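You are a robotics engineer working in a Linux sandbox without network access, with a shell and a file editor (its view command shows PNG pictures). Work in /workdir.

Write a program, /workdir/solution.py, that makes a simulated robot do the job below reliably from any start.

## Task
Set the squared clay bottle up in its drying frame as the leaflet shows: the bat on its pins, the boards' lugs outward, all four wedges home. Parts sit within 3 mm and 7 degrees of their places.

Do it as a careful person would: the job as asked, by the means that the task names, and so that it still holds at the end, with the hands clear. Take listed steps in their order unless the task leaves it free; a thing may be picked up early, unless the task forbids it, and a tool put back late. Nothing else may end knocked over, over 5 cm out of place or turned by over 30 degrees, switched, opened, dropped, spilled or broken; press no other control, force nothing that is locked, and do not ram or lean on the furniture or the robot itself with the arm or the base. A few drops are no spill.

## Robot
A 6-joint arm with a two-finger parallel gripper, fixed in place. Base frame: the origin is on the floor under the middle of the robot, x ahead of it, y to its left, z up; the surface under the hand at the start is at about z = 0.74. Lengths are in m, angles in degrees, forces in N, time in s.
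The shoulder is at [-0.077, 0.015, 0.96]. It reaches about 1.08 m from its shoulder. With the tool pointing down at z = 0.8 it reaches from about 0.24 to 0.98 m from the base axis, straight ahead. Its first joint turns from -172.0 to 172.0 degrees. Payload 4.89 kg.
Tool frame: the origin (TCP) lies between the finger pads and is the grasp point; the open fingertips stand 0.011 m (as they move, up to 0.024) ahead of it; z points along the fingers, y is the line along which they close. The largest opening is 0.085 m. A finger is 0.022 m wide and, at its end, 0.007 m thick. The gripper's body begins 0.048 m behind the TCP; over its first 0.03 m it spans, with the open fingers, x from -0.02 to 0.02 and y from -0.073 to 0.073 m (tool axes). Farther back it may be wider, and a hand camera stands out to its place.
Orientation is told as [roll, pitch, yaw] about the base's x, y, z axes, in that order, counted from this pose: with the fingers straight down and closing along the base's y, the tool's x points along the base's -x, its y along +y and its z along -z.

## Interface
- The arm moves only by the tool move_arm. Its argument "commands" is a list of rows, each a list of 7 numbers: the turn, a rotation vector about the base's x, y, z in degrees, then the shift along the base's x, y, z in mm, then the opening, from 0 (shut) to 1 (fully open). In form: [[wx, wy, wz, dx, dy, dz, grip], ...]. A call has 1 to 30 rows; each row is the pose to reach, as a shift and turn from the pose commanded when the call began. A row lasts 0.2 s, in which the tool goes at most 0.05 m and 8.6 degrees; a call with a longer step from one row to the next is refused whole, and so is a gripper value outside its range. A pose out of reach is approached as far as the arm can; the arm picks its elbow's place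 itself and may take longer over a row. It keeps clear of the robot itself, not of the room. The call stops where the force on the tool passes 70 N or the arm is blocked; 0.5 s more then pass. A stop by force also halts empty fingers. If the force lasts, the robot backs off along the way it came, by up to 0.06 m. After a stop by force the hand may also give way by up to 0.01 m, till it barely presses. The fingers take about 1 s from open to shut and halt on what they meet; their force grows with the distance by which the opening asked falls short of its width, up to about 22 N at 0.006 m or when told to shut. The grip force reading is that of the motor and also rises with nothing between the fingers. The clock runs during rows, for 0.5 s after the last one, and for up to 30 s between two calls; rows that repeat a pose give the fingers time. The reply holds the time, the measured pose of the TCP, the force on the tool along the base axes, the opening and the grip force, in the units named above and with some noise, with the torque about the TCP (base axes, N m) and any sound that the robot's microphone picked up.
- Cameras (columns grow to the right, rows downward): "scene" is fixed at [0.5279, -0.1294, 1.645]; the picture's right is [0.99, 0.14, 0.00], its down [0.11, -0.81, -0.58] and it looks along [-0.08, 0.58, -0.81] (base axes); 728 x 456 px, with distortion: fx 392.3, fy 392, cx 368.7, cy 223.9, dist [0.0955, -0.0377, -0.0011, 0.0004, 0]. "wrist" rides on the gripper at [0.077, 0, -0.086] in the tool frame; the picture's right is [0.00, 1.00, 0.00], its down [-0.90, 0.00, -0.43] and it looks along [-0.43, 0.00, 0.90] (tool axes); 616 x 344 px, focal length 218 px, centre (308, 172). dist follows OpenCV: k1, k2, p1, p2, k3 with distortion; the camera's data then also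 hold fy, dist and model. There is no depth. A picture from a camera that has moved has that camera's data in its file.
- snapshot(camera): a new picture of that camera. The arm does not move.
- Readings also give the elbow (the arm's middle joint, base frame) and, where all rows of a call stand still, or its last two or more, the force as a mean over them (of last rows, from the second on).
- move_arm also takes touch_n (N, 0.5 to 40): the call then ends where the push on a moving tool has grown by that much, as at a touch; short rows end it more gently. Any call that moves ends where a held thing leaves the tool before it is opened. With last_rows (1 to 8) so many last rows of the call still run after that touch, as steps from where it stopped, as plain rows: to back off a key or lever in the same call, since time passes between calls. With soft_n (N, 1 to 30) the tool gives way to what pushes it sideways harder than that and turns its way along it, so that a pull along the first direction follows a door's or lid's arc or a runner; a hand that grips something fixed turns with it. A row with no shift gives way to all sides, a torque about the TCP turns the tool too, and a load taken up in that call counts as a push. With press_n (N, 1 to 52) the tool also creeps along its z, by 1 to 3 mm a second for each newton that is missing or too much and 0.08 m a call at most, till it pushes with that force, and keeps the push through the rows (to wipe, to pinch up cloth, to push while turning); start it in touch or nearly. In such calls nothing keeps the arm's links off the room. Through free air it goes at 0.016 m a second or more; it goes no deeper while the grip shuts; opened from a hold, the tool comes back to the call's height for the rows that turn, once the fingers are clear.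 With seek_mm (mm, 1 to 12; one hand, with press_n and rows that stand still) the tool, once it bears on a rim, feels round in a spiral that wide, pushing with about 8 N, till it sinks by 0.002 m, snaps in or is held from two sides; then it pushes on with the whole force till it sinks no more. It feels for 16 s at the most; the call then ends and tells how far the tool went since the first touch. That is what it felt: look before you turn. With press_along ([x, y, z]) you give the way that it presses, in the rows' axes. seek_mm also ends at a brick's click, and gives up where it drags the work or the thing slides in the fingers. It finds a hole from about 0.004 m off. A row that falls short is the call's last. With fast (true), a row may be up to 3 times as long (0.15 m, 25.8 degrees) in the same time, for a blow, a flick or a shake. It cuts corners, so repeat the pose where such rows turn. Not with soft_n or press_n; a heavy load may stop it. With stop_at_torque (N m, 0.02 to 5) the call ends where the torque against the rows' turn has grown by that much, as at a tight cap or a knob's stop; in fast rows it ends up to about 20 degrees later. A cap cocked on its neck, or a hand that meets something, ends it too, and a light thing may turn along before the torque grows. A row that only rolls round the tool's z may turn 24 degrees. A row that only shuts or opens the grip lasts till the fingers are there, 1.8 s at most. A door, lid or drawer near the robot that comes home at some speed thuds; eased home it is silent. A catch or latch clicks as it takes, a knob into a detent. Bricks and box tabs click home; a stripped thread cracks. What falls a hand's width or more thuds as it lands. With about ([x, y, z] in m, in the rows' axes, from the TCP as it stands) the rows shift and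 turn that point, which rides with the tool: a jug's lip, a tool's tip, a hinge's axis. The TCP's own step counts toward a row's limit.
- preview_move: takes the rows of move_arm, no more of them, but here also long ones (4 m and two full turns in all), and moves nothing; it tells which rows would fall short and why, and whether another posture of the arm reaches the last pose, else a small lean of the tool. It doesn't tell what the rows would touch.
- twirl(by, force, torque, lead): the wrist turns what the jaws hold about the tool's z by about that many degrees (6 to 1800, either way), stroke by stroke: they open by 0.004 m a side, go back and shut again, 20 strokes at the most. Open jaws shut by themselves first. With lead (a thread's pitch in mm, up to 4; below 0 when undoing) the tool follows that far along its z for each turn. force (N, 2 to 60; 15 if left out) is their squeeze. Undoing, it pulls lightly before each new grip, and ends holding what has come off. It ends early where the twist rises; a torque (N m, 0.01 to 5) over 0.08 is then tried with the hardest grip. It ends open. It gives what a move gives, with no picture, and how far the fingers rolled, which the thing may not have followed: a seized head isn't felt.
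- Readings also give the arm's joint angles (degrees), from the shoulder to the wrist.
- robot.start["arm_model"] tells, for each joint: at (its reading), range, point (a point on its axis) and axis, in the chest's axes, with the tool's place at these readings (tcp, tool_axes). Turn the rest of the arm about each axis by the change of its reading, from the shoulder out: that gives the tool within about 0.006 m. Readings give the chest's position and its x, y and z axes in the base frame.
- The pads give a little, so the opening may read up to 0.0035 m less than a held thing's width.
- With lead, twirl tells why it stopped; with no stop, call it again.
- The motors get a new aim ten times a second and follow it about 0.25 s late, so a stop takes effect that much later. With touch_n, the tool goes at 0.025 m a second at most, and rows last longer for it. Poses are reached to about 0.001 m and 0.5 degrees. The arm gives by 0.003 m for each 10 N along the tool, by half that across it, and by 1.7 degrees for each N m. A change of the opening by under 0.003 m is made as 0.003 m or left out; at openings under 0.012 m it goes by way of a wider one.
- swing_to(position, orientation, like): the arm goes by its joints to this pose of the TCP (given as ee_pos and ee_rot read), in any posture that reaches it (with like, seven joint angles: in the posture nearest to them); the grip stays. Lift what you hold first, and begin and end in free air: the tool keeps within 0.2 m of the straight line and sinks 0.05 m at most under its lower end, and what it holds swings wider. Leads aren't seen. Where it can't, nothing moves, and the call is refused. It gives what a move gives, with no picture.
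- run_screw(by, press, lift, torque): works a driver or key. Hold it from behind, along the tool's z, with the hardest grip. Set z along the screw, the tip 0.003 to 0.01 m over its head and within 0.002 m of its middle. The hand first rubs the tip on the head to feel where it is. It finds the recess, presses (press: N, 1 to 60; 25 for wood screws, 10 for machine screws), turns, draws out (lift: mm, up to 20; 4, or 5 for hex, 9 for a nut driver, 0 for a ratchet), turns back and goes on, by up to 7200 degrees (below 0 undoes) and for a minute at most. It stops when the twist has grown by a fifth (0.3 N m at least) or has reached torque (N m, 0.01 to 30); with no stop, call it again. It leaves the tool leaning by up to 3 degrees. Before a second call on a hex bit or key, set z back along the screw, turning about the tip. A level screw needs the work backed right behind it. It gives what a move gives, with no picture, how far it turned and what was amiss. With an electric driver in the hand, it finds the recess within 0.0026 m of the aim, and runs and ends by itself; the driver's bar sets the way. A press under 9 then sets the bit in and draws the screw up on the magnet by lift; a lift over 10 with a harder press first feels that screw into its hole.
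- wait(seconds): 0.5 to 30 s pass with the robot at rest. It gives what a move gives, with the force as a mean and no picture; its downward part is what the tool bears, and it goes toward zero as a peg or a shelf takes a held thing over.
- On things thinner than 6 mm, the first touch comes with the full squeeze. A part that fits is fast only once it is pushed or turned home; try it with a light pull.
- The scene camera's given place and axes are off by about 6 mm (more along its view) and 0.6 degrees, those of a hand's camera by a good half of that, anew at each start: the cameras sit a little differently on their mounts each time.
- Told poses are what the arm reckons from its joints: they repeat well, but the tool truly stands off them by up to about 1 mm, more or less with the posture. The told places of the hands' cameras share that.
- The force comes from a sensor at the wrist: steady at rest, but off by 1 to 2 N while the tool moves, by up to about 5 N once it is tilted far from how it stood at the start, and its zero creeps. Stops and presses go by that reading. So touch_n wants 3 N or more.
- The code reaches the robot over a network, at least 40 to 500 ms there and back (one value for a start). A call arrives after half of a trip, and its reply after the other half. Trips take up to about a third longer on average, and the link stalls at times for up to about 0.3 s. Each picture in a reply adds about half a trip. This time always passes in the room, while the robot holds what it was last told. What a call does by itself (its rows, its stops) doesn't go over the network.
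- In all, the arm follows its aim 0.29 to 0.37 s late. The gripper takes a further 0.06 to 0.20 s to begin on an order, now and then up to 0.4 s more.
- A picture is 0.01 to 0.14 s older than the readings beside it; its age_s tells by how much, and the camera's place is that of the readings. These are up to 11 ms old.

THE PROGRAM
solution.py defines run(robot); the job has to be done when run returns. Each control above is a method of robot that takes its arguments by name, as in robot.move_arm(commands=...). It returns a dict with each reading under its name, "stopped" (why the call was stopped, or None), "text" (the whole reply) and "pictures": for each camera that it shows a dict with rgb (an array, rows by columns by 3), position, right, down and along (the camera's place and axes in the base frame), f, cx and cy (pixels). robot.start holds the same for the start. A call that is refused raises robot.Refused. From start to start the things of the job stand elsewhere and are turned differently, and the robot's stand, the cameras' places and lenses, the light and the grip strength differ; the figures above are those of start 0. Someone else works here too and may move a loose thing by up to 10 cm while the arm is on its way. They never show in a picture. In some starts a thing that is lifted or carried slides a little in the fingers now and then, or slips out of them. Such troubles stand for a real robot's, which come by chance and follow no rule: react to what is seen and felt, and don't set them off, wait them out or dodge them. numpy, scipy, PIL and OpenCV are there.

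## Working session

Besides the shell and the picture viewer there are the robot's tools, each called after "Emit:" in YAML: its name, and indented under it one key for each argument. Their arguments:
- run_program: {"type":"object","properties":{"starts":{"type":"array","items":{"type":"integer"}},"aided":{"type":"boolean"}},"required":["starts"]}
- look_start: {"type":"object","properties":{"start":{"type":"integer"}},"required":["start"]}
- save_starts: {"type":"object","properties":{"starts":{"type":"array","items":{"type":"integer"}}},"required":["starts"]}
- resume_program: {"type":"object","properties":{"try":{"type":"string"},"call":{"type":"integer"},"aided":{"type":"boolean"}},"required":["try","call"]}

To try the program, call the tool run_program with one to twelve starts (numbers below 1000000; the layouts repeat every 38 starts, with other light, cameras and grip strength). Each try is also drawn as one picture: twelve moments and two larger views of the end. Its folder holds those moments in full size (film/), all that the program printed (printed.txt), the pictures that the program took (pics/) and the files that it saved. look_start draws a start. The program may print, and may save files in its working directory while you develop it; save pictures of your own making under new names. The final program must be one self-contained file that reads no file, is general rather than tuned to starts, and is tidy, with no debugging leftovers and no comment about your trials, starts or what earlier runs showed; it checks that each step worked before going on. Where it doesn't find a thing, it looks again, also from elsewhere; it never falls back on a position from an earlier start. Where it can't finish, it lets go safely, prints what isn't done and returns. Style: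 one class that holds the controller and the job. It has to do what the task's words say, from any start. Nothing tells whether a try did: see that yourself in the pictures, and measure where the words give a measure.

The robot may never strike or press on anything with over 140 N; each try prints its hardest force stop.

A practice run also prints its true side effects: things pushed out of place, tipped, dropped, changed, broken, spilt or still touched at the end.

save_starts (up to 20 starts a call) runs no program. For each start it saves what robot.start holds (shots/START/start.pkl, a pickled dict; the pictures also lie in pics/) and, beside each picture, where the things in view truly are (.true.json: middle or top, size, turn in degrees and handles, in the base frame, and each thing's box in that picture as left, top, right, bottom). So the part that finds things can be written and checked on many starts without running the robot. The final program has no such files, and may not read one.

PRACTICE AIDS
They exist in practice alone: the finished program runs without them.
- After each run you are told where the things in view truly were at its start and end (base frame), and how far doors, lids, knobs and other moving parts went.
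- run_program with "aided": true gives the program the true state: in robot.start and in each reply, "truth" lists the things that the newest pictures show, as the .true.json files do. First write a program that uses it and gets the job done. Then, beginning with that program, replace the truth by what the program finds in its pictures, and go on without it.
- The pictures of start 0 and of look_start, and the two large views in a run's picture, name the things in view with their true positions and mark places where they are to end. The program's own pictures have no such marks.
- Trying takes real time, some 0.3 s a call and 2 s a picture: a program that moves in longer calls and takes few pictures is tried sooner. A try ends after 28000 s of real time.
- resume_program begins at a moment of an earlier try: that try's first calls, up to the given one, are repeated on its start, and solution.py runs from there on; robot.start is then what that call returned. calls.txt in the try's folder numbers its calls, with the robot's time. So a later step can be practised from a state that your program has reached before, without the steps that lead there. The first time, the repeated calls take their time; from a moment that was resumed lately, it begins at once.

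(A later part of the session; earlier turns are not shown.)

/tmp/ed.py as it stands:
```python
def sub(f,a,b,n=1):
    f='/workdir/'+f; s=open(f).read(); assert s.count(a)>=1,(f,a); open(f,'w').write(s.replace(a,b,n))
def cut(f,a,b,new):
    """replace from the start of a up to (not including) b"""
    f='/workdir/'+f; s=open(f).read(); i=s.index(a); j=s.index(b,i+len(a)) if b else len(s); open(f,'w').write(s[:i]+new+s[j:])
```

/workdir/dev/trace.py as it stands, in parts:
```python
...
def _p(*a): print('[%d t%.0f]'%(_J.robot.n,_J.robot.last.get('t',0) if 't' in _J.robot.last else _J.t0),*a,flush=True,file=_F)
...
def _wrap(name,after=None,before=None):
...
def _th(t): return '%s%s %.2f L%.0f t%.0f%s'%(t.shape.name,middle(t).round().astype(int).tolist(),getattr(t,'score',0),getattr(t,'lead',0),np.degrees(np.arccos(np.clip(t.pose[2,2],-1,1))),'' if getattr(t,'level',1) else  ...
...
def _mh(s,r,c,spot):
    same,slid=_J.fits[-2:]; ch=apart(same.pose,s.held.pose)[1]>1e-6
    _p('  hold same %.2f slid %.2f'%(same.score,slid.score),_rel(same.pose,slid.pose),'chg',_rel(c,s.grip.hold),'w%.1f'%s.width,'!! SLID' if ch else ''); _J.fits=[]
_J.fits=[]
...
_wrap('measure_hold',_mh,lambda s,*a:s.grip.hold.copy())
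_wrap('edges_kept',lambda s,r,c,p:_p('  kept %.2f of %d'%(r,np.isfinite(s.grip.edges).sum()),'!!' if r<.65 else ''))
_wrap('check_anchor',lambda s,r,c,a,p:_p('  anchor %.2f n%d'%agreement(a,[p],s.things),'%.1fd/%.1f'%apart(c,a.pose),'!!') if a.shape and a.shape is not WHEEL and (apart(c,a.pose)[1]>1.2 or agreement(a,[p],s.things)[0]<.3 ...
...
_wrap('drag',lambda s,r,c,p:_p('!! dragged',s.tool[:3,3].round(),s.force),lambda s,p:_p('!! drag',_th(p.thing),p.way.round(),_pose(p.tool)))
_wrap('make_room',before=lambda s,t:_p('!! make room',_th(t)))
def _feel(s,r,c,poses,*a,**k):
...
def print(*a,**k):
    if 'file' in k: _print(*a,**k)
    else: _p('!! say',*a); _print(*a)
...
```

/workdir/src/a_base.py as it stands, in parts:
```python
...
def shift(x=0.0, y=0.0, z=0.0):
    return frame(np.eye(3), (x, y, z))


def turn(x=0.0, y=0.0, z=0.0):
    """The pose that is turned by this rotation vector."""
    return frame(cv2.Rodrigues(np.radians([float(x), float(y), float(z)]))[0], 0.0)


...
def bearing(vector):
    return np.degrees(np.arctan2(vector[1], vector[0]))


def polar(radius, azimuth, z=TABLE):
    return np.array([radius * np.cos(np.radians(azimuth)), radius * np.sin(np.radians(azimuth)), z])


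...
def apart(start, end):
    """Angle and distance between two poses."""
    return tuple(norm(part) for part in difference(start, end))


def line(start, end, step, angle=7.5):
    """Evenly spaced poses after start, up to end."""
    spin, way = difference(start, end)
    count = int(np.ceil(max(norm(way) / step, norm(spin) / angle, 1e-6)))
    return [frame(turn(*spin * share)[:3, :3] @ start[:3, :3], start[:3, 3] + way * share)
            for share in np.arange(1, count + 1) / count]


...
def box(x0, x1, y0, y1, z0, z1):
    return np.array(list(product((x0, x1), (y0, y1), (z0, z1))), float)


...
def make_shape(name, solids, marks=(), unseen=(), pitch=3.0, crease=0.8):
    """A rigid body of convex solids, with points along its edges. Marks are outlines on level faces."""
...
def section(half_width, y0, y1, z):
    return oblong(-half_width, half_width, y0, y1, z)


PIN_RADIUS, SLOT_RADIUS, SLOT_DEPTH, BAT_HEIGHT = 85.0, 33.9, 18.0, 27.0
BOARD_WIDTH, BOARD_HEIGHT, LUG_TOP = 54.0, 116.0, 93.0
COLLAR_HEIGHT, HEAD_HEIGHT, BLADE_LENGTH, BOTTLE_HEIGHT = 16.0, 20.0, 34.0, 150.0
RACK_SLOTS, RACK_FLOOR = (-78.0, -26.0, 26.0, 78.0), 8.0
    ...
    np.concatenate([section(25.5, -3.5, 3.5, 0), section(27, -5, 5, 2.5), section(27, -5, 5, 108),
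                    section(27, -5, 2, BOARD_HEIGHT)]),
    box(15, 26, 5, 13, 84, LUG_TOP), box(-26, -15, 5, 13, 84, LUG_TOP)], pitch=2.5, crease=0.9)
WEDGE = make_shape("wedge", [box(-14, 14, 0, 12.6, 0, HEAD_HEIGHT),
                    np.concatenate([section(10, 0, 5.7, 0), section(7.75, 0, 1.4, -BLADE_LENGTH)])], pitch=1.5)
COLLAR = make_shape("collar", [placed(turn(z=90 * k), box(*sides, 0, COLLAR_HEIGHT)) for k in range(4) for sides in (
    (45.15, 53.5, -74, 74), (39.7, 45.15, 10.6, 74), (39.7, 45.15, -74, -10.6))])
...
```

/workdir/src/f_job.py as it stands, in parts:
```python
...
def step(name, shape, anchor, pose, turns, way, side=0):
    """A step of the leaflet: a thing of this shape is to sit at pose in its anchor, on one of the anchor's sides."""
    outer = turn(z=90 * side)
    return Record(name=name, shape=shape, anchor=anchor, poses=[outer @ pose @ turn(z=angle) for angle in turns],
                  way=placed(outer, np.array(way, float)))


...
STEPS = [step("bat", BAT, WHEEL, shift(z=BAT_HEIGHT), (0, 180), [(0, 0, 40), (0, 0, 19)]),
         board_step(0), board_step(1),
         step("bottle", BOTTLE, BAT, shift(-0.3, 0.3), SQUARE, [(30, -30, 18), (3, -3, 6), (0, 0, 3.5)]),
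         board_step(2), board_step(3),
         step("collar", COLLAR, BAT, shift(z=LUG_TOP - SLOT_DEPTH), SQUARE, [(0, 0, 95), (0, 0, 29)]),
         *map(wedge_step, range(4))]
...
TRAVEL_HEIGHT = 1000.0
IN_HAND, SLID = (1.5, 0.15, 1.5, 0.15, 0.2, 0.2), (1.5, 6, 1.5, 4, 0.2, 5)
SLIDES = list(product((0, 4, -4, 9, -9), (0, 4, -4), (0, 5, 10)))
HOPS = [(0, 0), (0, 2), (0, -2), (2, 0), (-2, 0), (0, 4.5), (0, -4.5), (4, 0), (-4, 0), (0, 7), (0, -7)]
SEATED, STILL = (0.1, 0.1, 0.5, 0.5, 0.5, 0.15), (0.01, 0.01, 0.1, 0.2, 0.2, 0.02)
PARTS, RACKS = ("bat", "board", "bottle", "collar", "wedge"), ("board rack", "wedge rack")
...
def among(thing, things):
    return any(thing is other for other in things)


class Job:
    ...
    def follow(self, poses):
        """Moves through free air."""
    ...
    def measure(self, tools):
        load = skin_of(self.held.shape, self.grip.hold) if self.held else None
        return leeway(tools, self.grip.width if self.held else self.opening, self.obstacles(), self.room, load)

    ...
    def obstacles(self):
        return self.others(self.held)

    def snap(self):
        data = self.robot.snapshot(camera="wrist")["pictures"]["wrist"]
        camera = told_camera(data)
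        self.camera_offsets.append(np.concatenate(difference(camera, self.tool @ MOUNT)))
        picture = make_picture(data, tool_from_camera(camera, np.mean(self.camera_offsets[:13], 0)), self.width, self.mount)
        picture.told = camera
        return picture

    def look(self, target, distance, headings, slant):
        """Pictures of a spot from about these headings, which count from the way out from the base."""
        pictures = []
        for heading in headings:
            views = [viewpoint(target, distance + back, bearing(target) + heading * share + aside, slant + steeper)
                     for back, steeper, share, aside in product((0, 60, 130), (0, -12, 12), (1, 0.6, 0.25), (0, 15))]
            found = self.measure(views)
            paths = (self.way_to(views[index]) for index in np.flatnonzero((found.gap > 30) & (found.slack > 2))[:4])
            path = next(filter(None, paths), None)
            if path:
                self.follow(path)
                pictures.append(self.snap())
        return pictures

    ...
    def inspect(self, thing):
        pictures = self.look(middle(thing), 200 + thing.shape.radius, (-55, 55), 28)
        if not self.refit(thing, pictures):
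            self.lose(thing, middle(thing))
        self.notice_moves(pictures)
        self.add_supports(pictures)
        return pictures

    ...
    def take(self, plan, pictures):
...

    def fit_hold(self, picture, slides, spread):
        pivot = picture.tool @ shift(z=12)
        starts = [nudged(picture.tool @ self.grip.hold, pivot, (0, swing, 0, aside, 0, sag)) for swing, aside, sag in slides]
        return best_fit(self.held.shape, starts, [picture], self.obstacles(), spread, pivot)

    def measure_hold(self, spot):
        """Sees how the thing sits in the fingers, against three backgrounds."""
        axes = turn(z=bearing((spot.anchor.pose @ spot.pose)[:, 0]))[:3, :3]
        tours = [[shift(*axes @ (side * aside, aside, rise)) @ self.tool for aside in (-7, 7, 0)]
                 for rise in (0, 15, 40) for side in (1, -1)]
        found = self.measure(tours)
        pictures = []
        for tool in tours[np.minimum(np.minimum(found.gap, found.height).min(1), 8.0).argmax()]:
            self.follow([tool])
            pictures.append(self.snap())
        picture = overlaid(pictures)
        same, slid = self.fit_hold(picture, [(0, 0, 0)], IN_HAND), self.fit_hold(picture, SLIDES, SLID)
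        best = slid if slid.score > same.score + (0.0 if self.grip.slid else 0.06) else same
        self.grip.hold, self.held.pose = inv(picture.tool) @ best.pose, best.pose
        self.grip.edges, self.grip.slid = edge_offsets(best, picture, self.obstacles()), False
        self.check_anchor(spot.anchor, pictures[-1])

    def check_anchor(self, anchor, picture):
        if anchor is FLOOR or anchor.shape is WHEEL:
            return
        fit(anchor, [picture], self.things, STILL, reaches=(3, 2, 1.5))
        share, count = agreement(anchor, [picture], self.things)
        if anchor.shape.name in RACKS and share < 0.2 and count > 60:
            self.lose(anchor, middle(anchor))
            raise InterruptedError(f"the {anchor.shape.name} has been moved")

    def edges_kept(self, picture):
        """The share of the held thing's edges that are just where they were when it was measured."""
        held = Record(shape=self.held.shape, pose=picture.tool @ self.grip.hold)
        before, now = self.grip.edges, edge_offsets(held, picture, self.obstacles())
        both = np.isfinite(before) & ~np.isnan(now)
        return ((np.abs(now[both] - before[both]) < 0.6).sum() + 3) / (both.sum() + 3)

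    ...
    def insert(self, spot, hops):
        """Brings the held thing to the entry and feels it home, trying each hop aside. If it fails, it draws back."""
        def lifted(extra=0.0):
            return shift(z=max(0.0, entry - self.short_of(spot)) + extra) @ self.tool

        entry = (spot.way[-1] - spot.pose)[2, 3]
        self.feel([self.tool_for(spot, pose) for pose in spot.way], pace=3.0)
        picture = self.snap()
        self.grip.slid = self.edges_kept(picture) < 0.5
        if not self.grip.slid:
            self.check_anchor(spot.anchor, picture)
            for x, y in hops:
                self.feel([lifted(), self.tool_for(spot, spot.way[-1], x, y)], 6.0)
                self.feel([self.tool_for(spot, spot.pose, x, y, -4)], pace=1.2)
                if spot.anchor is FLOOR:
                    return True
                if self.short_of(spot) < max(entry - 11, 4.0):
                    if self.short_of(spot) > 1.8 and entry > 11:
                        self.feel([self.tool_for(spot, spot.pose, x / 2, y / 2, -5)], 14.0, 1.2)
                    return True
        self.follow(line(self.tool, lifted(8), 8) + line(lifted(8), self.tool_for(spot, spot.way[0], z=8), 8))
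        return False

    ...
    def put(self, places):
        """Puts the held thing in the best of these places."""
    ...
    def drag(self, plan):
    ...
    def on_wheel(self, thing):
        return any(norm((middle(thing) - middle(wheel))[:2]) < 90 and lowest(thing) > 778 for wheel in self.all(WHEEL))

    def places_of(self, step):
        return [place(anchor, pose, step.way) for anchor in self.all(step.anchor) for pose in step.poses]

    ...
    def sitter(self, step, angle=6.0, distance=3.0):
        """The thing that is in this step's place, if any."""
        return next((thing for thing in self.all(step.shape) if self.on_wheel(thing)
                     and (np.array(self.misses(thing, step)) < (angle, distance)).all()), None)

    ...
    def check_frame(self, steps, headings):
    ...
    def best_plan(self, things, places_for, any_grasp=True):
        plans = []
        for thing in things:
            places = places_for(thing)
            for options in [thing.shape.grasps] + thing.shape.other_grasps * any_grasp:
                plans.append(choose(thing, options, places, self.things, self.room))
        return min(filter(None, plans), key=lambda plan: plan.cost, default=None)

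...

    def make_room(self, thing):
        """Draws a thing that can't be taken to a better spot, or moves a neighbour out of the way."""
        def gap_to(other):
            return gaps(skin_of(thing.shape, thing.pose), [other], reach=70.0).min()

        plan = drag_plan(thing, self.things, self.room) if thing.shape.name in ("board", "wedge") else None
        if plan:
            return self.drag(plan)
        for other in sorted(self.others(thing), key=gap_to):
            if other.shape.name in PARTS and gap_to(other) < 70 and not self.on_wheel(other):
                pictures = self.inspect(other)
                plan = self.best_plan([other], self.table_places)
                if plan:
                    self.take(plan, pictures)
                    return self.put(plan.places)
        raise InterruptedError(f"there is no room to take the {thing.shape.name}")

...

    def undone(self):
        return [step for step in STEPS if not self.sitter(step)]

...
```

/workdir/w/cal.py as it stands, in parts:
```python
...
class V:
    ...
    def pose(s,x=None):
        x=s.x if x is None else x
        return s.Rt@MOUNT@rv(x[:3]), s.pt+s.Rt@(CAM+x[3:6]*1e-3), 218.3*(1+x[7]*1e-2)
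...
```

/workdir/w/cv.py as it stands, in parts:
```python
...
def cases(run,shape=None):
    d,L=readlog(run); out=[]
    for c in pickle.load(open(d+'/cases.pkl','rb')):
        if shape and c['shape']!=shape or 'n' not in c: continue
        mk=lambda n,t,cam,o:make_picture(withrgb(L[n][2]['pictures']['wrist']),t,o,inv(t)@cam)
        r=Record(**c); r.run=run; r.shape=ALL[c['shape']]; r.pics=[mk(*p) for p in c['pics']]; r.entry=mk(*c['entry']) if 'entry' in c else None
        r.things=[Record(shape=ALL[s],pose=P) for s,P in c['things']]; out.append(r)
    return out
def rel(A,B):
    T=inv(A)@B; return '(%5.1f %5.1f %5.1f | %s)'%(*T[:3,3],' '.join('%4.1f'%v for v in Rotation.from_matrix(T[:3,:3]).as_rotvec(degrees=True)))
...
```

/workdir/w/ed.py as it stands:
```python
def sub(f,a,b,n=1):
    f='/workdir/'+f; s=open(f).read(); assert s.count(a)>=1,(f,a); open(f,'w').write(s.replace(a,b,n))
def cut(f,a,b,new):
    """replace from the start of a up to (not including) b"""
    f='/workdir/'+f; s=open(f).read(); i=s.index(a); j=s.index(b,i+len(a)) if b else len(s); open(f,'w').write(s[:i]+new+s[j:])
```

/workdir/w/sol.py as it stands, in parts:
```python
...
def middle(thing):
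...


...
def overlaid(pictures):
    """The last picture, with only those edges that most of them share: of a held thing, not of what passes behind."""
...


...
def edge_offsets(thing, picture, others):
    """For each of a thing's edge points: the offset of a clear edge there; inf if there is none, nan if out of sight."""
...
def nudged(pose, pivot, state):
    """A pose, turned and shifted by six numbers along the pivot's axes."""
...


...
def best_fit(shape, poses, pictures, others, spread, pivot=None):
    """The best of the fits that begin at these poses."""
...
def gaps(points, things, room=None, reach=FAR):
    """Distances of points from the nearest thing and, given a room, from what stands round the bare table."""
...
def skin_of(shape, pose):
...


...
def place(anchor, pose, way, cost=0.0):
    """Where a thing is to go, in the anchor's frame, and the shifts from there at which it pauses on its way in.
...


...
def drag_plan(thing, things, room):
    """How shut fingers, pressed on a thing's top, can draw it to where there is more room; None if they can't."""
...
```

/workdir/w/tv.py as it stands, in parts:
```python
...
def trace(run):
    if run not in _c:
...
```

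View /workdir/w/m1.png

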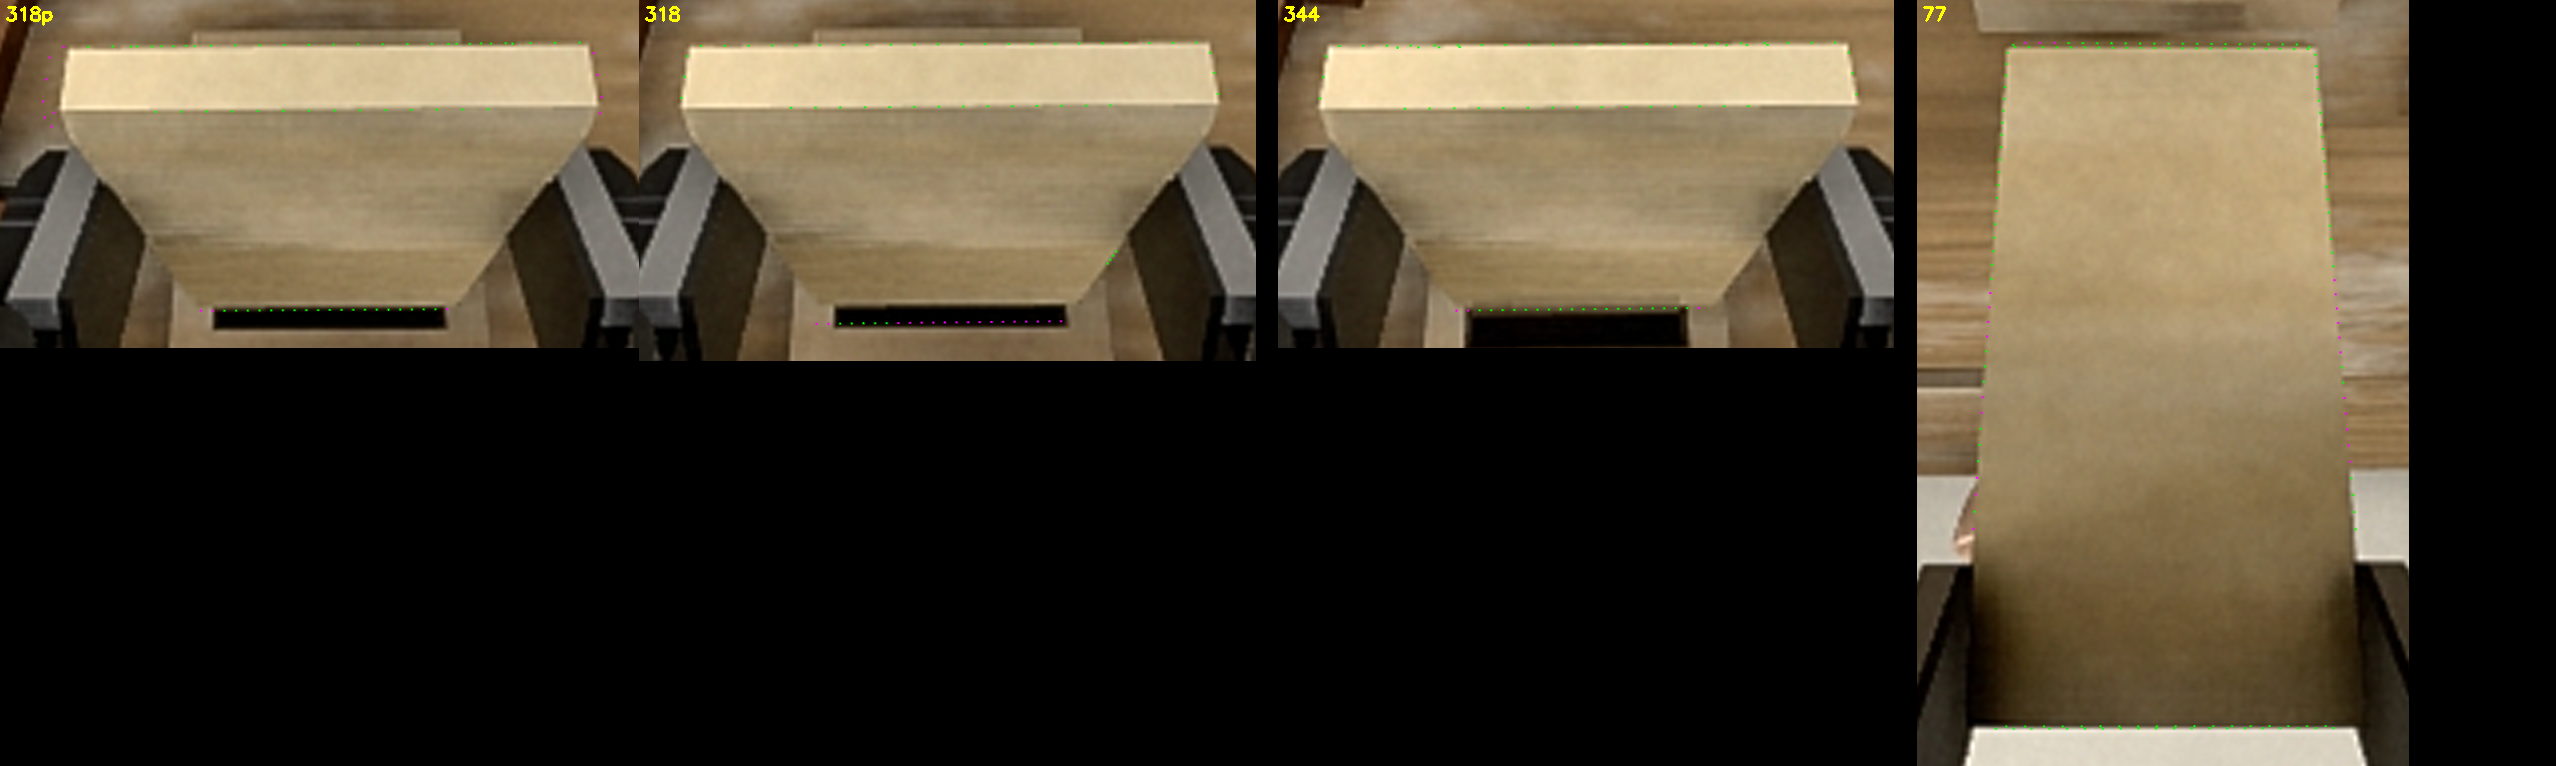

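```bash
cd /workdir && python - <<'E'
import sys; sys.path.insert(0,'w')
from ed import *
A='src/a_base.py'; F='src/f_job.py'
sub(A,"54.0, 116.0, 93.0","54.0, 116.0, 92.0")
sub(A,'''section(27, -5, 2, BOARD_HEIGHT)]),
    box(15, 26, 5, 13, 84, LUG_TOP), box(-26, -15, 5, 13, 84, LUG_TOP)]''','''section(27, -5, 1.75, 115.6)]),
    box(15, 26, 5, 13, 83, 91.6), box(-26, -15, 5, 13, 83, 91.6)]''')
cut(A,'WEDGE = make_shape(','COLLAR = make','''WEDGE = make_shape("wedge", [box(-14, 14, 0.2, 12.4, -0.3, 19.5),
                             np.concatenate([section(10.2, 0.2, 6.4, -0.3), section(7.75, 0, 1.4, -34.8)])], pitch=1.5)
''')
sub(A,"COLLAR_HEIGHT, HEAD_HEIGHT, BLADE_LENGTH, BOTTLE_HEIGHT = 16.0, 20.0, 34.0, 150.0","COLLAR_HEIGHT, HEAD_HEIGHT, BOTTLE_HEIGHT = 16.0, 20.0, 150.0")
E
grep -n BLADE_LENGTH src/*.py; python build.py log trace; cat > w/t_hold.py <<'E'
import sys; sys.path.insert(0,'/workdir/w')
from cv import *
RUNS=[os.path.dirname(f) for f in sorted(glob.glob('/workdir/runs/%s*/cases.pkl'%sys.argv[1]))]
def fh(c,slides,spread,grav):
    p=c.pic; pivot=p.tool@shift(z=12)
    if grav: pivot=pivot@turn(y=np.degrees(np.arctan2(-p.tool[2,0],-p.tool[2,2])))
    st=[nudged(p.tool@c.prior,pivot,(0,a,0,b,0,s)) for a,b,s in slides]
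    return best_fit(c.shape,st,[p],c.things,spread,pivot)
for r in RUNS:
    prev=None
    for c in cases(r):
        first=prev is None or getattr(prev,'ok',False); prev=c
        if not first or c.shape.name not in sys.argv[2]: continue
        c.pic=overlaid(c.pics); same=fh(c,[(0,0,0)],IN_HAND,0)
        old=fh(c,list(product((0,4,-4,9,-9),(0,4,-4),(0,5,10))),(1.5,6,1.5,4,0.2,5),0)
        new=fh(c,list(product((0,4,-4,9,-9),(0,),(0,3,6,10))),(1.5,3,1.5,0.3,0.2,3),1)
        print(r[-2:],c.n,c.shape.name,c.anchor[-5:],'%.2f'%same.score,'%+.2f'%(old.score-same.score),rel(same.pose,old.pose)[6:25],'  %+.2f'%(new.score-same.score),rel(same.pose,new.pose)[6:25])
E
python w/t_hold.py 018 wedge,board
```

```text
1773 lines
14 77 board  rack 0.55 +0.17    0.7  -0.5 |  0.5   +0.17    0.7  -0.5 |  0.5
14 103 board bat 0.49 +0.08    1.4  -1.1 |  1.2   +0.07    1.5  -0.8 |  1.1
14 136 board  rack 0.62 +0.02    0.6  -0.2 |  1.1   +0.02    0.5  -0.2 |  0.6
14 163 board bat 0.63 +0.00    0.2  -0.2 |  0.1   +0.00    0.2   0.1 |  0.0
14 235 board  rack 0.56 +0.11    0.3  -0.2 | -0.4   +0.10    1.0  -0.6 |  0.6
14 262 board bat 0.80 +0.01    0.1  -0.1 |  0.1   +0.01    0.1  -0.1 |  0.1
14 292 board floor 0.55 +0.02    0.3   0.1 |  0.1   +0.02    0.3   0.1 |  0.1
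14 318 board  rack 0.66 +0.13    0.2  -2.7 | -0.5   +0.11   -2.5  -2.5 | -1.8
14 373 board bat 0.75 +0.00   -0.0  -0.2 |  0.1   +0.00    0.0  -0.0 |  0.0
14 435 wedge ollar 0.61 +0.01   -2.0  -2.4 |  0.7   +0.00   -0.1  -0.2 | -0.1
14 467 wedge ollar 0.61 +0.03   -1.4  -2.1 |  0.6   +0.02   -0.2  -0.5 | -0.0
14 499 wedge ollar 0.64 +0.00   -1.2  -1.7 |  0.1   +0.02   -0.2  -0.4 | -0.2
14 533 wedge ollar 0.23 +0.45   -0.6  -3.8 |  1.6   +0.47    0.5  -2.4 |  1.2
24 79 board  rack 0.55 +0.06    0.9  -0.3 |  1.6   +0.06    0.7  -0.3 |  0.8
24 105 board bat 0.53 +0.07    1.5  -1.9 |  1.7   +0.05    1.9  -0.6 |  1.2
24 147 board  rack 0.77 +0.06    0.3  -0.0 | -1.2   +0.03    0.6   0.0 |  0.5
24 175 board bat 0.56 +0.03    0.7   0.3 |  0.2   +0.03    0.7   0.3 |  0.2
24 236 board floor 0.65 +0.11  -33.8   5.8 | -19.   +0.08   -0.1   0.2 | -0.1
24 262 board  rack 0.62 +0.02    0.0   1.4 |  0.1   +0.02    0.0   1.3 |  0.1
24 290 board bat 0.70 +0.04    0.4   0.3 |  0.0   +0.04    0.4   0.3 |  0.0
24 358 board  rack 0.58 +0.05    0.9  -0.3 |  1.0   +0.05    0.7  -0.3 |  0.6
24 387 board bat 0.61 +0.02    0.6   0.9 | -0.1   +0.02    0.5   0.7 | -0.0
24 450 wedge ollar 0.58 +0.05   -2.1  -2.5 |  0.7   +0.03   -0.2   0.1 | -0.1
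24 482 wedge ollar 0.64 +0.01   -0.9  -1.2 |  0.2   +0.00    0.0   0.1 | -0.1
24 516 wedge ollar 0.63 +0.03   -0.5  -0.6 |  0.5   +0.02    0.1   0.4 |  0.3
24 548 wedge ollar 0.61 +0.05   -2.3  -3.2 |  1.2   +0.01    0.0   0.2 |  0.3
30 79 board floor 0.44 +0.39   -8.4   0.9 | -4.8   +0.39   -8.5   0.9 | -4.8
30 105 board  rack 0.59 +0.02   -0.0  -0.1 | -0.0   +0.02    0.2  -0.2 |  0.1
30 130 board bat 0.60 +0.02   -0.1   0.0 |  0.1   +0.02   -0.1  -0.1 |  0.0
30 160 board floor 0.67 +0.05   -0.5   0.2 | -0.4   +0.06   -0.5   0.2 | -0.4
30 186 board  rack 0.62 +0.11    0.4  -0.5 |  0.5   +0.11    0.1  -0.3 |  0.1
30 213 board bat 0.52 +0.02    3.3  -1.9 |  2.7   +0.01    0.2  -0.2 |  0.2
30 303 board  rack 0.69 +0.05    0.2  -0.2 | -3.7   +0.03    1.0  -0.1 |  1.3
30 331 board bat 0.70 +0.01    0.3   0.1 |  0.0   +0.01    0.3   0.2 | -0.0
30 363 board  rack 0.54 +0.14    0.2   0.3 |  0.1   +0.14    0.2   0.4 |  0.1
30 392 board bat 0.64 +0.02    0.2   0.0 |  0.0   +0.02    0.2  -0.1 |  0.1
30 455 wedge ollar 0.50 +0.03   -2.5  -3.2 |  0.7   +0.02   -0.1   0.1 | -0.2
30 487 wedge ollar 0.59 +0.04   -1.4  -1.8 |  0.2   +0.02   -0.2  -0.2 | -0.2
30 519 wedge ollar 0.54 +0.06   -2.0  -2.5 |  0.3   +0.03   -0.4  -0.4 | -0.4
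30 553 wedge ollar 0.56 +0.13    2.3  -4.2 | -1.3   +0.07    0.2  -1.3 |  0.7
t6 111 board bat 0.52 +0.08    1.6  -0.7 |  1.2   +0.07    1.7  -0.4 |  1.1
t6 153 board  rack 0.73 +0.06   -1.0   0.0 | -2.7   +0.02   -0.2  -0.0 | -0.3
t6 181 board bat 0.55 +0.05    3.8  -0.7 |  2.8   +0.03    4.0  -0.2 |  2.4
t6 260 board  rack 0.59 +0.02   -2.1   1.2 | -2.7   +0.02    0.0   0.1 | -0.1
t6 289 board bat 0.68 +0.02    0.2   0.4 | -0.1   +0.01    0.2   0.2 |  0.1
t6 318 board floor 0.57 +0.15  -13.4   1.2 | -8.0   +0.17  -13.4   1.2 | -8.0
t6 343 board  rack 0.83 -0.00    0.2  -0.4 |  0.0   -0.00   -0.1   0.1 | -0.0
t6 372 board bat 0.75 +0.00    0.3   0.2 |  0.1   +0.00    0.3   0.2 |  0.1
t6 435 wedge ollar 0.61 +0.00   -0.3  -0.4 |  0.4   +0.00    0.4   0.6 |  0.0
t6 467 wedge ollar 0.59 +0.07   -1.9  -2.5 |  1.2   +0.06    0.1   0.3 |  0.5
t6 501 wedge ollar 0.63 +0.04    0.1   0.2 |  0.5   +0.04    0.2   0.4 |  0.4
t6 534 wedge ollar 0.55 +0.03   -1.6  -1.8 |  1.1   +0.01    0.4   0.8 | -0.0
```

```bash
cd /workdir && python - <<'E'
import sys; sys.path.insert(0,'w')
from ed import *
F='src/f_job.py'
sub(F,'''IN_HAND, SLID = (1.5, 0.15, 1.5, 0.15, 0.2, 0.2), (1.5, 6, 1.5, 4, 0.2, 5)
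SLIDES = list(product((0, 4, -4, 9, -9), (0, 4, -4), (0, 5, 10)))
''','')
sub(F,'''SEATED, STILL =''','''IN_HAND, SLID = (1.5, 0.15, 1.5, 0.15, 0.2, 0.2), (1.5, 3, 1.5, 0.4, 0.2, 3)
SEATED, STILL =''')
cut(F,'    def fit_hold(','    def check_anchor','''    def fit_hold(self, picture, slides, spread):
        """The best fit of the held thing after one of these swings about the pads, shifts aside and sags."""
        pivot = picture.tool @ shift(z=12) @ turn(y=bearing(-picture.tool[2, [2, 0]]))
        starts = [nudged(picture.tool @ self.grip.hold, pivot, (0, swing, 0, aside, 0, sag)) for swing, aside, sag in slides]
        return best_fit(self.held.shape, starts, [picture], self.obstacles(), spread, pivot)

    def measure_hold(self, spot):
        """Sees how the thing sits in the fingers, against three backgrounds."""
        centre = shift(*middle(self.held))
        axes = turn(z=bearing((spot.anchor.pose @ spot.pose)[:, 0]))[:3, :3]
        tours = [[shift(*axes @ (side * aside, aside, rise)) @ centre @ turn(z=yaw) @ inv(centre) @ self.tool
                  for aside, yaw in zip((-7, 7, 0), yaws)]
                 for rise in (0, 15, 40) for yaws in ((-16, 16, 0), (32, 16, 0), (-32, -16, 0), (0, 0, 0)) for side in (1, -1)]
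        found = self.measure(tours)
        merits = np.minimum(np.minimum(found.gap, found.height).min(1), 8.0) - 0.05 * np.arange(len(tours))
        pictures = []
        for tool in tours[(merits - [2.0, 0.0] @ np.array([[0] * 6 + [1] * 2] * 3).reshape(1, -1).repeat(2, 0)).argmax()]:
            self.follow([tool])
            pictures.append(self.snap())
        picture = overlaid(pictures)
        turned_over = self.grip.origin[2, :3] @ self.held.pose[2, :3] < 0.8
        slides = product((0, 4, -4, 9, -9), (0, 4, -4) if turned_over else (0,), (0, 3, 6, 10))
        same, slid = self.fit_hold(picture, [(0, 0, 0)], IN_HAND), self.fit_hold(picture, slides, SLID)
        best = slid if slid.score > same.score + (0.0 if self.grip.slid else 0.06) else same
        self.grip.hold, self.held.pose = inv(picture.tool) @ best.pose, best.pose
        self.grip.edges, self.grip.slid = edge_offsets(best, picture, self.obstacles()), False
        self.check_anchor(spot.anchor, pictures[-1])

''')
cut(F,'        centre = shift(*middle(self.held))','        picture = overlaid(pictures)','''        pictures = []
        for tool in self.tour():
            self.follow([tool])
            pictures.append(self.snap())
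''')
sub(F,'    def measure_hold(self, spot):','''    def tour(self):
        """Three poses that turn the held thing to and fro, with as much room round it as can be had."""
        centre, best, best_gap = shift(*middle(self.held)), [self.tool] * 3, 0.0
        for yaws, rise, heading in product(((-16, 16), (32, 16), (-32, -16), (0, 0)), (0, 15, 40), (45, 135)):
            tools = [shift(*polar(aside, heading, rise)) @ centre @ turn(z=yaw) @ inv(centre) @ self.tool
                     for aside, yaw in zip((-9, 9, 0), (*yaws, 0))]
            found = self.measure(tools)
            gap = min(found.gap.min(), found.height.min())
            if gap > 7:
                return tools
            if gap > best_gap:
                best, best_gap = tools, gap
        return best

    def measure_hold(self, spot):''')
sub(F,"self.edges_kept(picture) < 0.5","self.edges_kept(picture) < 0.38")
cut(F,'    def make_room(self, thing):','    def undone(self):','''    def move_away(self, thing):
        """Puts a thing on a free spot of the table. False if it can't be taken."""
        pictures = self.inspect(thing)
        plan = self.best_plan([thing], self.table_places)
        if plan:
            self.take(plan, pictures)
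            self.put(plan.places)
        return plan is not None

    def make_room(self, thing):
        """Draws a lying thing that can't be taken to a better spot, or moves a neighbour out of the way."""
        def gap_to(other):
            return gaps(skin_of(thing.shape, thing.pose), [other], reach=70.0).min()

        plan = drag_plan(thing, self.things, self.room) if abs(thing.pose[2, 2]) < 0.7 else None
        if plan:
            return self.drag(plan)
        for other in sorted(self.loose(), key=gap_to):
            if other is not thing and gap_to(other) < 70 and self.move_away(other):
                return None
        raise InterruptedError(f"there is no room to take the {thing.shape.name}")

    def loose(self):
        """The parts that are not in their places."""
        done = [self.sitter(step) for step in STEPS]
        return [thing for thing in self.things if thing.shape.name in PARTS and not among(thing, done)]

    def in_the_way(self, step):
        """The loose things of other kinds that this step's thing would meet on its way in."""
        spot = self.places_of(step)[0]
        path = [pose for start, end in zip(spot.way, [*spot.way[1:], spot.pose]) for pose in [start] + line(start, end, 8)]
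        points = skin_of(step.shape, spot.anchor.pose @ np.array(path))
        return [thing for thing in self.loose() if thing.shape is not step.shape and gaps(points, [thing]).min() < 6]

    def advance(self, step):
        """Does the next move towards a step. What is in its way goes first, then what lies on the frame out of place."""
        for thing in self.in_the_way(step):
            if not self.on_wheel(thing) or not thing.level:
                return self.move_away(thing) or self.make_room(thing)
        free = [thing for thing in self.loose() if thing.shape is step.shape]
        free = [thing for thing in free if self.on_wheel(thing)] or free
        plan = len(free) > 1 and self.plan(free, step)
        thing = plan.thing if plan else free[0]
        pictures = self.inspect(thing)
        if self.sitter(step):
            return None
        plan = self.plan([thing], step)
        if plan is None:
            return self.make_room(thing)
        self.take(plan, pictures)
        self.put(plan.places)
        return self.check_frame([step], (-50, 50)) if self.on_wheel(thing) else None

''')
E
grep -n "in_the_way" -A12 src/f_job.py | sed -n 1,30p
```

```text
552:    def in_the_way(self, step):
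553-        """The loose things of other kinds that this step's thing would meet on its way in."""
554-        spot = self.places_of(step)[0]
555-        path = [pose for start, end in zip(spot.way, [*spot.way[1:], spot.pose]) for pose in [start] + line(start, end, 8)]
556-        points = skin_of(step.shape, spot.anchor.pose @ np.array(path))
557-        return [thing for thing in self.loose() if thing.shape is not step.shape and gaps(points, [thing]).min() < 6]
558-
559-    def advance(self, step):
560-        """Does the next move towards a step. What is in its way goes first, then what lies on the frame out of place."""
561:        for thing in self.in_the_way(step):
562-            if not self.on_wheel(thing) or not thing.level:
563-                return self.move_away(thing) or self.make_room(thing)
564-        free = [thing for thing in self.loose() if thing.shape is step.shape]
565-        free = [thing for thing in free if self.on_wheel(thing)] or free
566-        plan = len(free) > 1 and self.plan(free, step)
567-        thing = plan.thing if plan else free[0]
568-        pictures = self.inspect(thing)
569-        if self.sitter(step):
570-            return None
571-        plan = self.plan([thing], step)
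572-        if plan is None:
573-            return self.make_room(thing)
```

```bash
cd /workdir && python - <<'E'
import sys; sys.path.insert(0,'w')
from ed import *
F='src/f_job.py'
sub(F,'''        for thing in self.in_the_way(step):
            if not self.on_wheel(thing) or not thing.level:
                return self.move_away(thing) or self.make_room(thing)
''','''        for thing in self.in_the_way(step)[:1]:
            return self.move_away(thing) or self.make_room(thing)
''')
T='dev/trace.py'
sub(T,"_wrap('make_room',","_wrap('move_away',before=lambda s,t:_p('!! move away',_th(t)))\n_wrap('make_room',")
sub(T,"'!! SLID' if ch else ''","('!! SLID' if apart(same.pose,slid.pose)[1]>1.3 else 'slid') if ch else ''")
sub(T,"'!!' if r<.65 else ''","'!!' if r<.5 else ''")
E
python build.py log trace; python w/replay.py 018_start6 30 | tail -1; cut -c1-200 /tmp/rp/trace.txt
```

```text
1804 lines
stop at 30 move_arm
[28 t56] found wheel[516, 516, 769] 0.55 L0 t0, bat[400, 680, 783] 0.69 L0 t0, bottle[592, 409, 815] 0.58 L0 t0, collar[811, 591, 748] 0.65 L0 t0, board rack[795, 294, 753] 0.74 L0 t0, board[640, 449,
[28 t56] ===== bat
[28 t56] !! move away bottle[592, 409, 815] 0.58 L0 t0
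[30 t90] end; real 24 s, cpu 26 s, pictures 13, MB 316
```

Emit:
run_program:
  starts: [6,2,4,11,9]

```text
start 6: the program ran to its end; ended at 1130 s after 521 calls; force stops 0; side effects: none; picture: runs/019_start6/film.png
truly, at the start (base frame, m): slotted bat middle [0.4, 0.68, 0.783], turned -10.0 degrees; squared clay bottle middle [0.592, 0.409, 0.815], turned -30.0 degrees; wooden collar middle [0.811, 0.591, 0.748], turned 43.0 degrees; drying board middle [0.695, 0.339, 0.746], turned -116.0 degrees; drying board middle [0.432, 0.339, 0.746], turned 106.0 degrees; drying board middle [0.64, 0.449, 0.746], turned -136.0 degrees; drying board middle [0.59, 0.224, 0.798], turned 113.0 degrees; red wedge middle [0.16, 0.706, 0.777], turned -33.0 degrees; red wedge middle [0.186, 0.747, 0.777], turned -33.0 degrees; red wedge middle [0.212, 0.787, 0.777], turned -33.0 degrees; red wedge middle [0.239, 0.827, 0.777], turned -33.0 degrees
truly, at the end (base frame, m): slotted bat middle [0.517, 0.516, 0.798], turned -45.0 degrees; squared clay bottle middle [0.517, 0.517, 0.887], turned -135.0 degrees; wooden collar middle [0.518, 0.516, 0.894], turned 135.0 degrees; drying board middle [0.491, 0.544, 0.852], turned -135.0 degrees; drying board middle [0.491, 0.49, 0.852], turned -45.0 degrees; drying board middle [0.544, 0.49, 0.852], turned 45.0 degrees; drying board middle [0.544, 0.543, 0.852], turned 135.0 degrees; red wedge middle [0.55, 0.485, 0.895], turned 45.0 degrees; red wedge middle [0.486, 0.484, 0.895], turned -45.0 degrees; red wedge middle [0.55, 0.548, 0.895], turned 135.0 degrees; red wedge middle [0.485, 0.549, 0.895], turned -135.0 degrees; bat rest middle [0.4, 0.68, 0.755], turned -35.0 degrees
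The drying frame is set up.

start 2: the program ran to its end; ended at 1092 s after 497 calls; force stops 0; side effects: none; picture: runs/019_start2/film.png
truly, at the start (base frame, m): slotted bat middle [0.444, 0.658, 0.783], turned -10.0 degrees; squared clay bottle middle [0.622, 0.57, 0.815], turned 137.0 degrees; wooden collar middle [0.779, 0.446, 0.748], turned -65.0 degrees; drying board middle [0.575, 0.21, 0.746], turned 143.0 degrees; drying board middle [0.953, 0.213, 0.746], turned -63.0 degrees; drying board middle [0.579, 0.092, 0.746], turned -69.0 degrees; drying board middle [0.734, 0.196, 0.77], turned 45.0 degrees; red wedge middle [0.211, 0.757, 0.777], turned -65.0 degrees; red wedge middle [0.254, 0.778, 0.777], turned -65.0 degrees; red wedge middle [0.297, 0.798, 0.777], turned -65.0 degrees; red wedge middle [0.341, 0.819, 0.777], turned -65.0 degrees; board rack middle [0.795, 0.223, 0.753], turned -45.0 degrees
truly, at the end (base frame, m): slotted bat middle [0.516, 0.446, 0.798], turned -45.0 degrees; squared clay bottle middle [0.515, 0.447, 0.887], turned -135.0 degrees; wooden collar middle [0.516, 0.446, 0.894], turned -45.0 degrees; drying board middle [0.489, 0.472, 0.852], turned -135.0 degrees; drying board middle [0.49, 0.419, 0.852], turned -45.0 degrees; drying board middle [0.542, 0.473, 0.852], turned 135.0 degrees; drying board middle [0.543, 0.42, 0.852], turned 45.0 degrees; red wedge middle [0.484, 0.479, 0.895], turned -135.0 degrees; red wedge middle [0.484, 0.414, 0.895], turned -45.0 degrees; red wedge middle [0.548, 0.414, 0.895], turned 45.0 degrees; red wedge middle [0.548, 0.478, 0.895], turned 135.0 degrees; bat rest middle [0.444, 0.658, 0.755], turned -35.0 degrees
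The drying frame is set up.

start 4: the program ran to its end; ended at 1444 s after 616 calls; force stops 0; side effects: none; picture: runs/019_start4/film.png
truly, at the start (base frame, m): slotted bat middle [0.357, 0.65, 0.783], turned -6.0 degrees; squared clay bottle middle [0.868, 0.339, 0.815], turned 9.0 degrees; wooden collar middle [0.721, 0.485, 0.748], turned -45.0 degrees; drying board middle [0.58, 0.07, 0.746], turned 80.0 degrees; drying board middle [0.854, 0.215, 0.798], turned -89.0 degrees; drying board middle [0.727, 0.061, 0.746], turned -62.0 degrees; drying board middle [0.536, 0.349, 0.746], turned 107.0 degrees; red wedge middle [0.13, 0.753, 0.777], turned -61.0 degrees; red wedge middle [0.172, 0.777, 0.777], turned -61.0 degrees; red wedge middle [0.214, 0.8, 0.777], turned -61.0 degrees; red wedge middle [0.255, 0.824, 0.777], turned -61.0 degrees; board rack middle [0.725, 0.223, 0.753], turned -45.0 degrees
truly, at the end (base frame, m): slotted bat middle [0.446, 0.446, 0.798], turned -45.0 degrees; squared clay bottle middle [0.445, 0.445, 0.887], turned 135.0 degrees; wooden collar middle [0.447, 0.445, 0.894], turned -45.0 degrees; drying board middle [0.472, 0.472, 0.852], turned 135.0 degrees; drying board middle [0.472, 0.419, 0.852], turned 45.0 degrees; drying board middle [0.419, 0.472, 0.852], turned -135.0 degrees; drying board middle [0.42, 0.418, 0.852], turned -45.0 degrees; red wedge middle [0.414, 0.478, 0.895], turned -135.0 degrees; red wedge middle [0.414, 0.413, 0.895], turned -45.0 degrees; red wedge middle [0.478, 0.413, 0.895], turned 45.0 degrees; red wedge middle [0.478, 0.476, 0.895], turned 135.0 degrees; bat rest middle [0.357, 0.65, 0.755], turned -31.0 degrees
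Trying again: the board slipped out of the fingers.
Trying again: the board slipped out of the fingers.
The drying frame is set up.

start 11: the program ran to its end; ended at 1128 s after 553 calls; force stops 0; side effects: none; picture: runs/019_start11/film.png
truly, at the start (base frame, m): slotted bat middle [0.508, 0.674, 0.783], turned -32.0 degrees; squared clay bottle middle [0.753, 0.325, 0.815], turned 150.0 degrees; wooden collar middle [0.9, 0.461, 0.748], turned -57.0 degrees; drying board middle [0.486, 0.28, 0.746], turned 156.0 degrees; drying board middle [0.997, 0.3, 0.749], turned -175.0 degrees; drying board middle [0.942, 0.112, 0.746], turned 38.0 degrees; drying board middle [0.747, 0.533, 0.746], turned -68.0 degrees; red wedge middle [0.296, 0.726, 0.777], turned -45.0 degrees; red wedge middle [0.33, 0.76, 0.777], turned -45.0 degrees; red wedge middle [0.364, 0.793, 0.777], turned -45.0 degrees; red wedge middle [0.398, 0.827, 0.777], turned -45.0 degrees
truly, at the end (base frame, m): slotted bat middle [0.588, 0.446, 0.798], turned -45.0 degrees; squared clay bottle middle [0.587, 0.446, 0.887], turned -136.0 degrees; wooden collar middle [0.589, 0.446, 0.894], turned 44.0 degrees; drying board middle [0.615, 0.473, 0.852], turned 135.0 degrees; drying board middle [0.614, 0.419, 0.852], turned 45.0 degrees; drying board middle [0.561, 0.473, 0.852], turned -136.0 degrees; drying board middle [0.561, 0.42, 0.852], turned -46.0 degrees; red wedge middle [0.556, 0.414, 0.895], turned -46.0 degrees; red wedge middle [0.62, 0.413, 0.895], turned 44.0 degrees; red wedge middle [0.621, 0.477, 0.895], turned 135.0 degrees; red wedge middle [0.556, 0.479, 0.895], turned -136.0 degrees; bat rest middle [0.508, 0.674, 0.755], turned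 -57.0 degrees
The drying frame is set up.

start 9: the program ran to its end; ended at 1110 s after 543 calls; force stops 0; side effects: none; picture: runs/019_start9/film.png
truly, at the start (base frame, m): slotted bat middle [0.593, 0.169, 0.783], turned -82.0 degrees; squared clay bottle middle [0.757, -0.007, 0.815], turned -154.0 degrees; wooden collar middle [0.782, -0.235, 0.748], turned -41.0 degrees; drying board middle [0.801, -0.426, 0.746], turned -153.0 degrees; drying board middle [0.599, -0.53, 0.746], turned -27.0 degrees; drying board middle [0.468, -0.31, 0.746], turned 125.0 degrees; drying board middle [0.622, -0.207, 0.746], turned 170.0 degrees; red wedge middle [0.579, 0.426, 0.777], turned -127.0 degrees; red wedge middle [0.617, 0.397, 0.777], turned -127.0 degrees; red wedge middle [0.655, 0.368, 0.777], turned -127.0 degrees; red wedge middle [0.693, 0.339, 0.777], turned -127.0 degrees
truly, at the end (base frame, m): slotted bat middle [0.58, -0.05, 0.798], turned -90.0 degrees; squared clay bottle middle [0.58, -0.05, 0.887], turned -90.0 degrees; wooden collar middle [0.58, -0.051, 0.894], turned 90.0 degrees; drying board middle [0.542, -0.05, 0.852], turned -90.0 degrees; drying board middle [0.617, -0.05, 0.852], turned 90.0 degrees; drying board middle [0.58, -0.013, 0.852], turned -180.0 degrees; drying board middle [0.58, -0.088, 0.852], turned 0.0 degrees; red wedge middle [0.58, -0.005, 0.895], turned -180.0 degrees; red wedge middle [0.535, -0.051, 0.895], turned -90.0 degrees; red wedge middle [0.625, -0.051, 0.895], turned 90.0 degrees; red wedge middle [0.58, -0.096, 0.895], turned 0.0 degrees; bat rest middle [0.593, 0.169, 0.755], turned -107.0 degrees
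Trying again: the board slipped out of the fingers.
The drying frame is set up.
```

```bash
cd /workdir; cat > w/tr.sh <<'E'
for d in /workdir/runs/$1_start*; do echo "== ${d##*start}"; grep -E '!!|end;' $d/trace.txt | grep -v 'frame is set' | sed -E 's/ chg \([^)]*\)//; s/ grasp \(.*\) out/ out/; s/ t[0-9]+\]/]/' | cut -c1-150; done
E
bash w/tr.sh 019
```

```text
== 11
[163]   hold same 0.22 slid 0.63 (-0.4 1.3 -6.4 | 0.8 0.4 1.4) w54.0 !! SLID
[210] take board cost 4.5 to !! table out 1
[278]   hold same 0.29 slid 0.40 (0.1 -1.4 -3.1 | -1.4 -0.1 -0.3) w54.0 !! SLID
[293] !! make room board[997, 298, 749] 0.59 L95 t90
[293] !! drag board[997, 298, 749] 0.59 L95 t90 [  28. -158.    0.] (994.6 297.7 776.3 | -23.1 148.5 6.2)
[299] !! lose board[997, 298, 749] 0.59 L95 t90
[299] !! dragged [1022.  141.  804.] [-1.8  0.6 -1.9]
[299] !! search [1022.  141.  770.]
[309] !! make room board[1025, 142, 749] 0.60 L107 t90
[309] !! drag board[1025, 142, 749] 0.60 L107 t90 [-92. -77.   0.] (1022.7 140.9 776.3 | -43.3 144.5 11.6)
[315] !! lose board[1025, 142, 749] 0.60 L107 t90
[315] !! dragged [930.  64. 804.] [-1.1  0.9 -2.2]
[315] !! search [930.  64. 770.]
[465]   hold same 0.09 slid 0.70 (-0.5 0.3 -9.4 | 2.7 1.0 -0.0) w28.1 !! SLID
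[501]   kept 0.49 of 77 !!
[553] end; real 770 s, cpu 75 s, pictures 179, MB 313
== 2
[497] end; real 716 s, cpu 55 s, pictures 159, MB 312
== 4
[70] !! lose board[853, 216, 843] 0.55 L77 t0
[70] !! say Trying again: the board slipped out of the fingers.
[70] !! search [853. 216. 770.]
[286] take board cost 5.5 to !! table out 1
[349] !! lose board[536, 372, 892] 0.49 L64 t3
[349] !! say Trying again: the board slipped out of the fingers.
[349] !! search [536. 372. 770.]
[361] take board cost 7.6 to !! table out 1
[405]   hold same 0.60 slid 0.67 (0.5 -0.1 -2.8 | 0.4 -0.3 0.1) w54.1 !! SLID
[560]   hold same 0.30 slid 0.69 (0.1 -0.0 -1.9 | 0.5 0.2 0.7) w28.1 !! SLID
[616] end; real 895 s, cpu 75 s, pictures 197, MB 443
== 6
[28] !! move away bottle[592, 409, 815] 0.57 L0 t0
[34] take bottle cost 3.3 to !! table out 1
[198]   kept 0.48 of 144 !!
[268] take board cost 6.7 to !! table out 2
[521] end; real 754 s, cpu 67 s, pictures 167, MB 450
== 9
[254]   hold same 0.27 slid 0.72 (0.1 1.6 -5.7 | 0.7 -0.1 0.1) w54.1 !! SLID
[268] take board cost 3.5 to !! table out 1
[276] !! lose board[622, -208, 792] 0.67 L126 t84
[276] !! say Trying again: the board slipped out of the fingers.
[276] !! search [ 622. -208.  770.]
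[287] take board cost 6.4 to !! table out 2
[387]   hold same 0.52 slid 0.74 (-0.1 0.6 -2.1 | 2.3 0.0 -0.1) w13.9 !! SLID
[522]   hold same 0.25 slid 0.67 (-0.2 -0.2 -3.5 | 1.7 0.0 -0.7) w28.1 !! SLID
[543] end; real 760 s, cpu 74 s, pictures 174, MB 410
```

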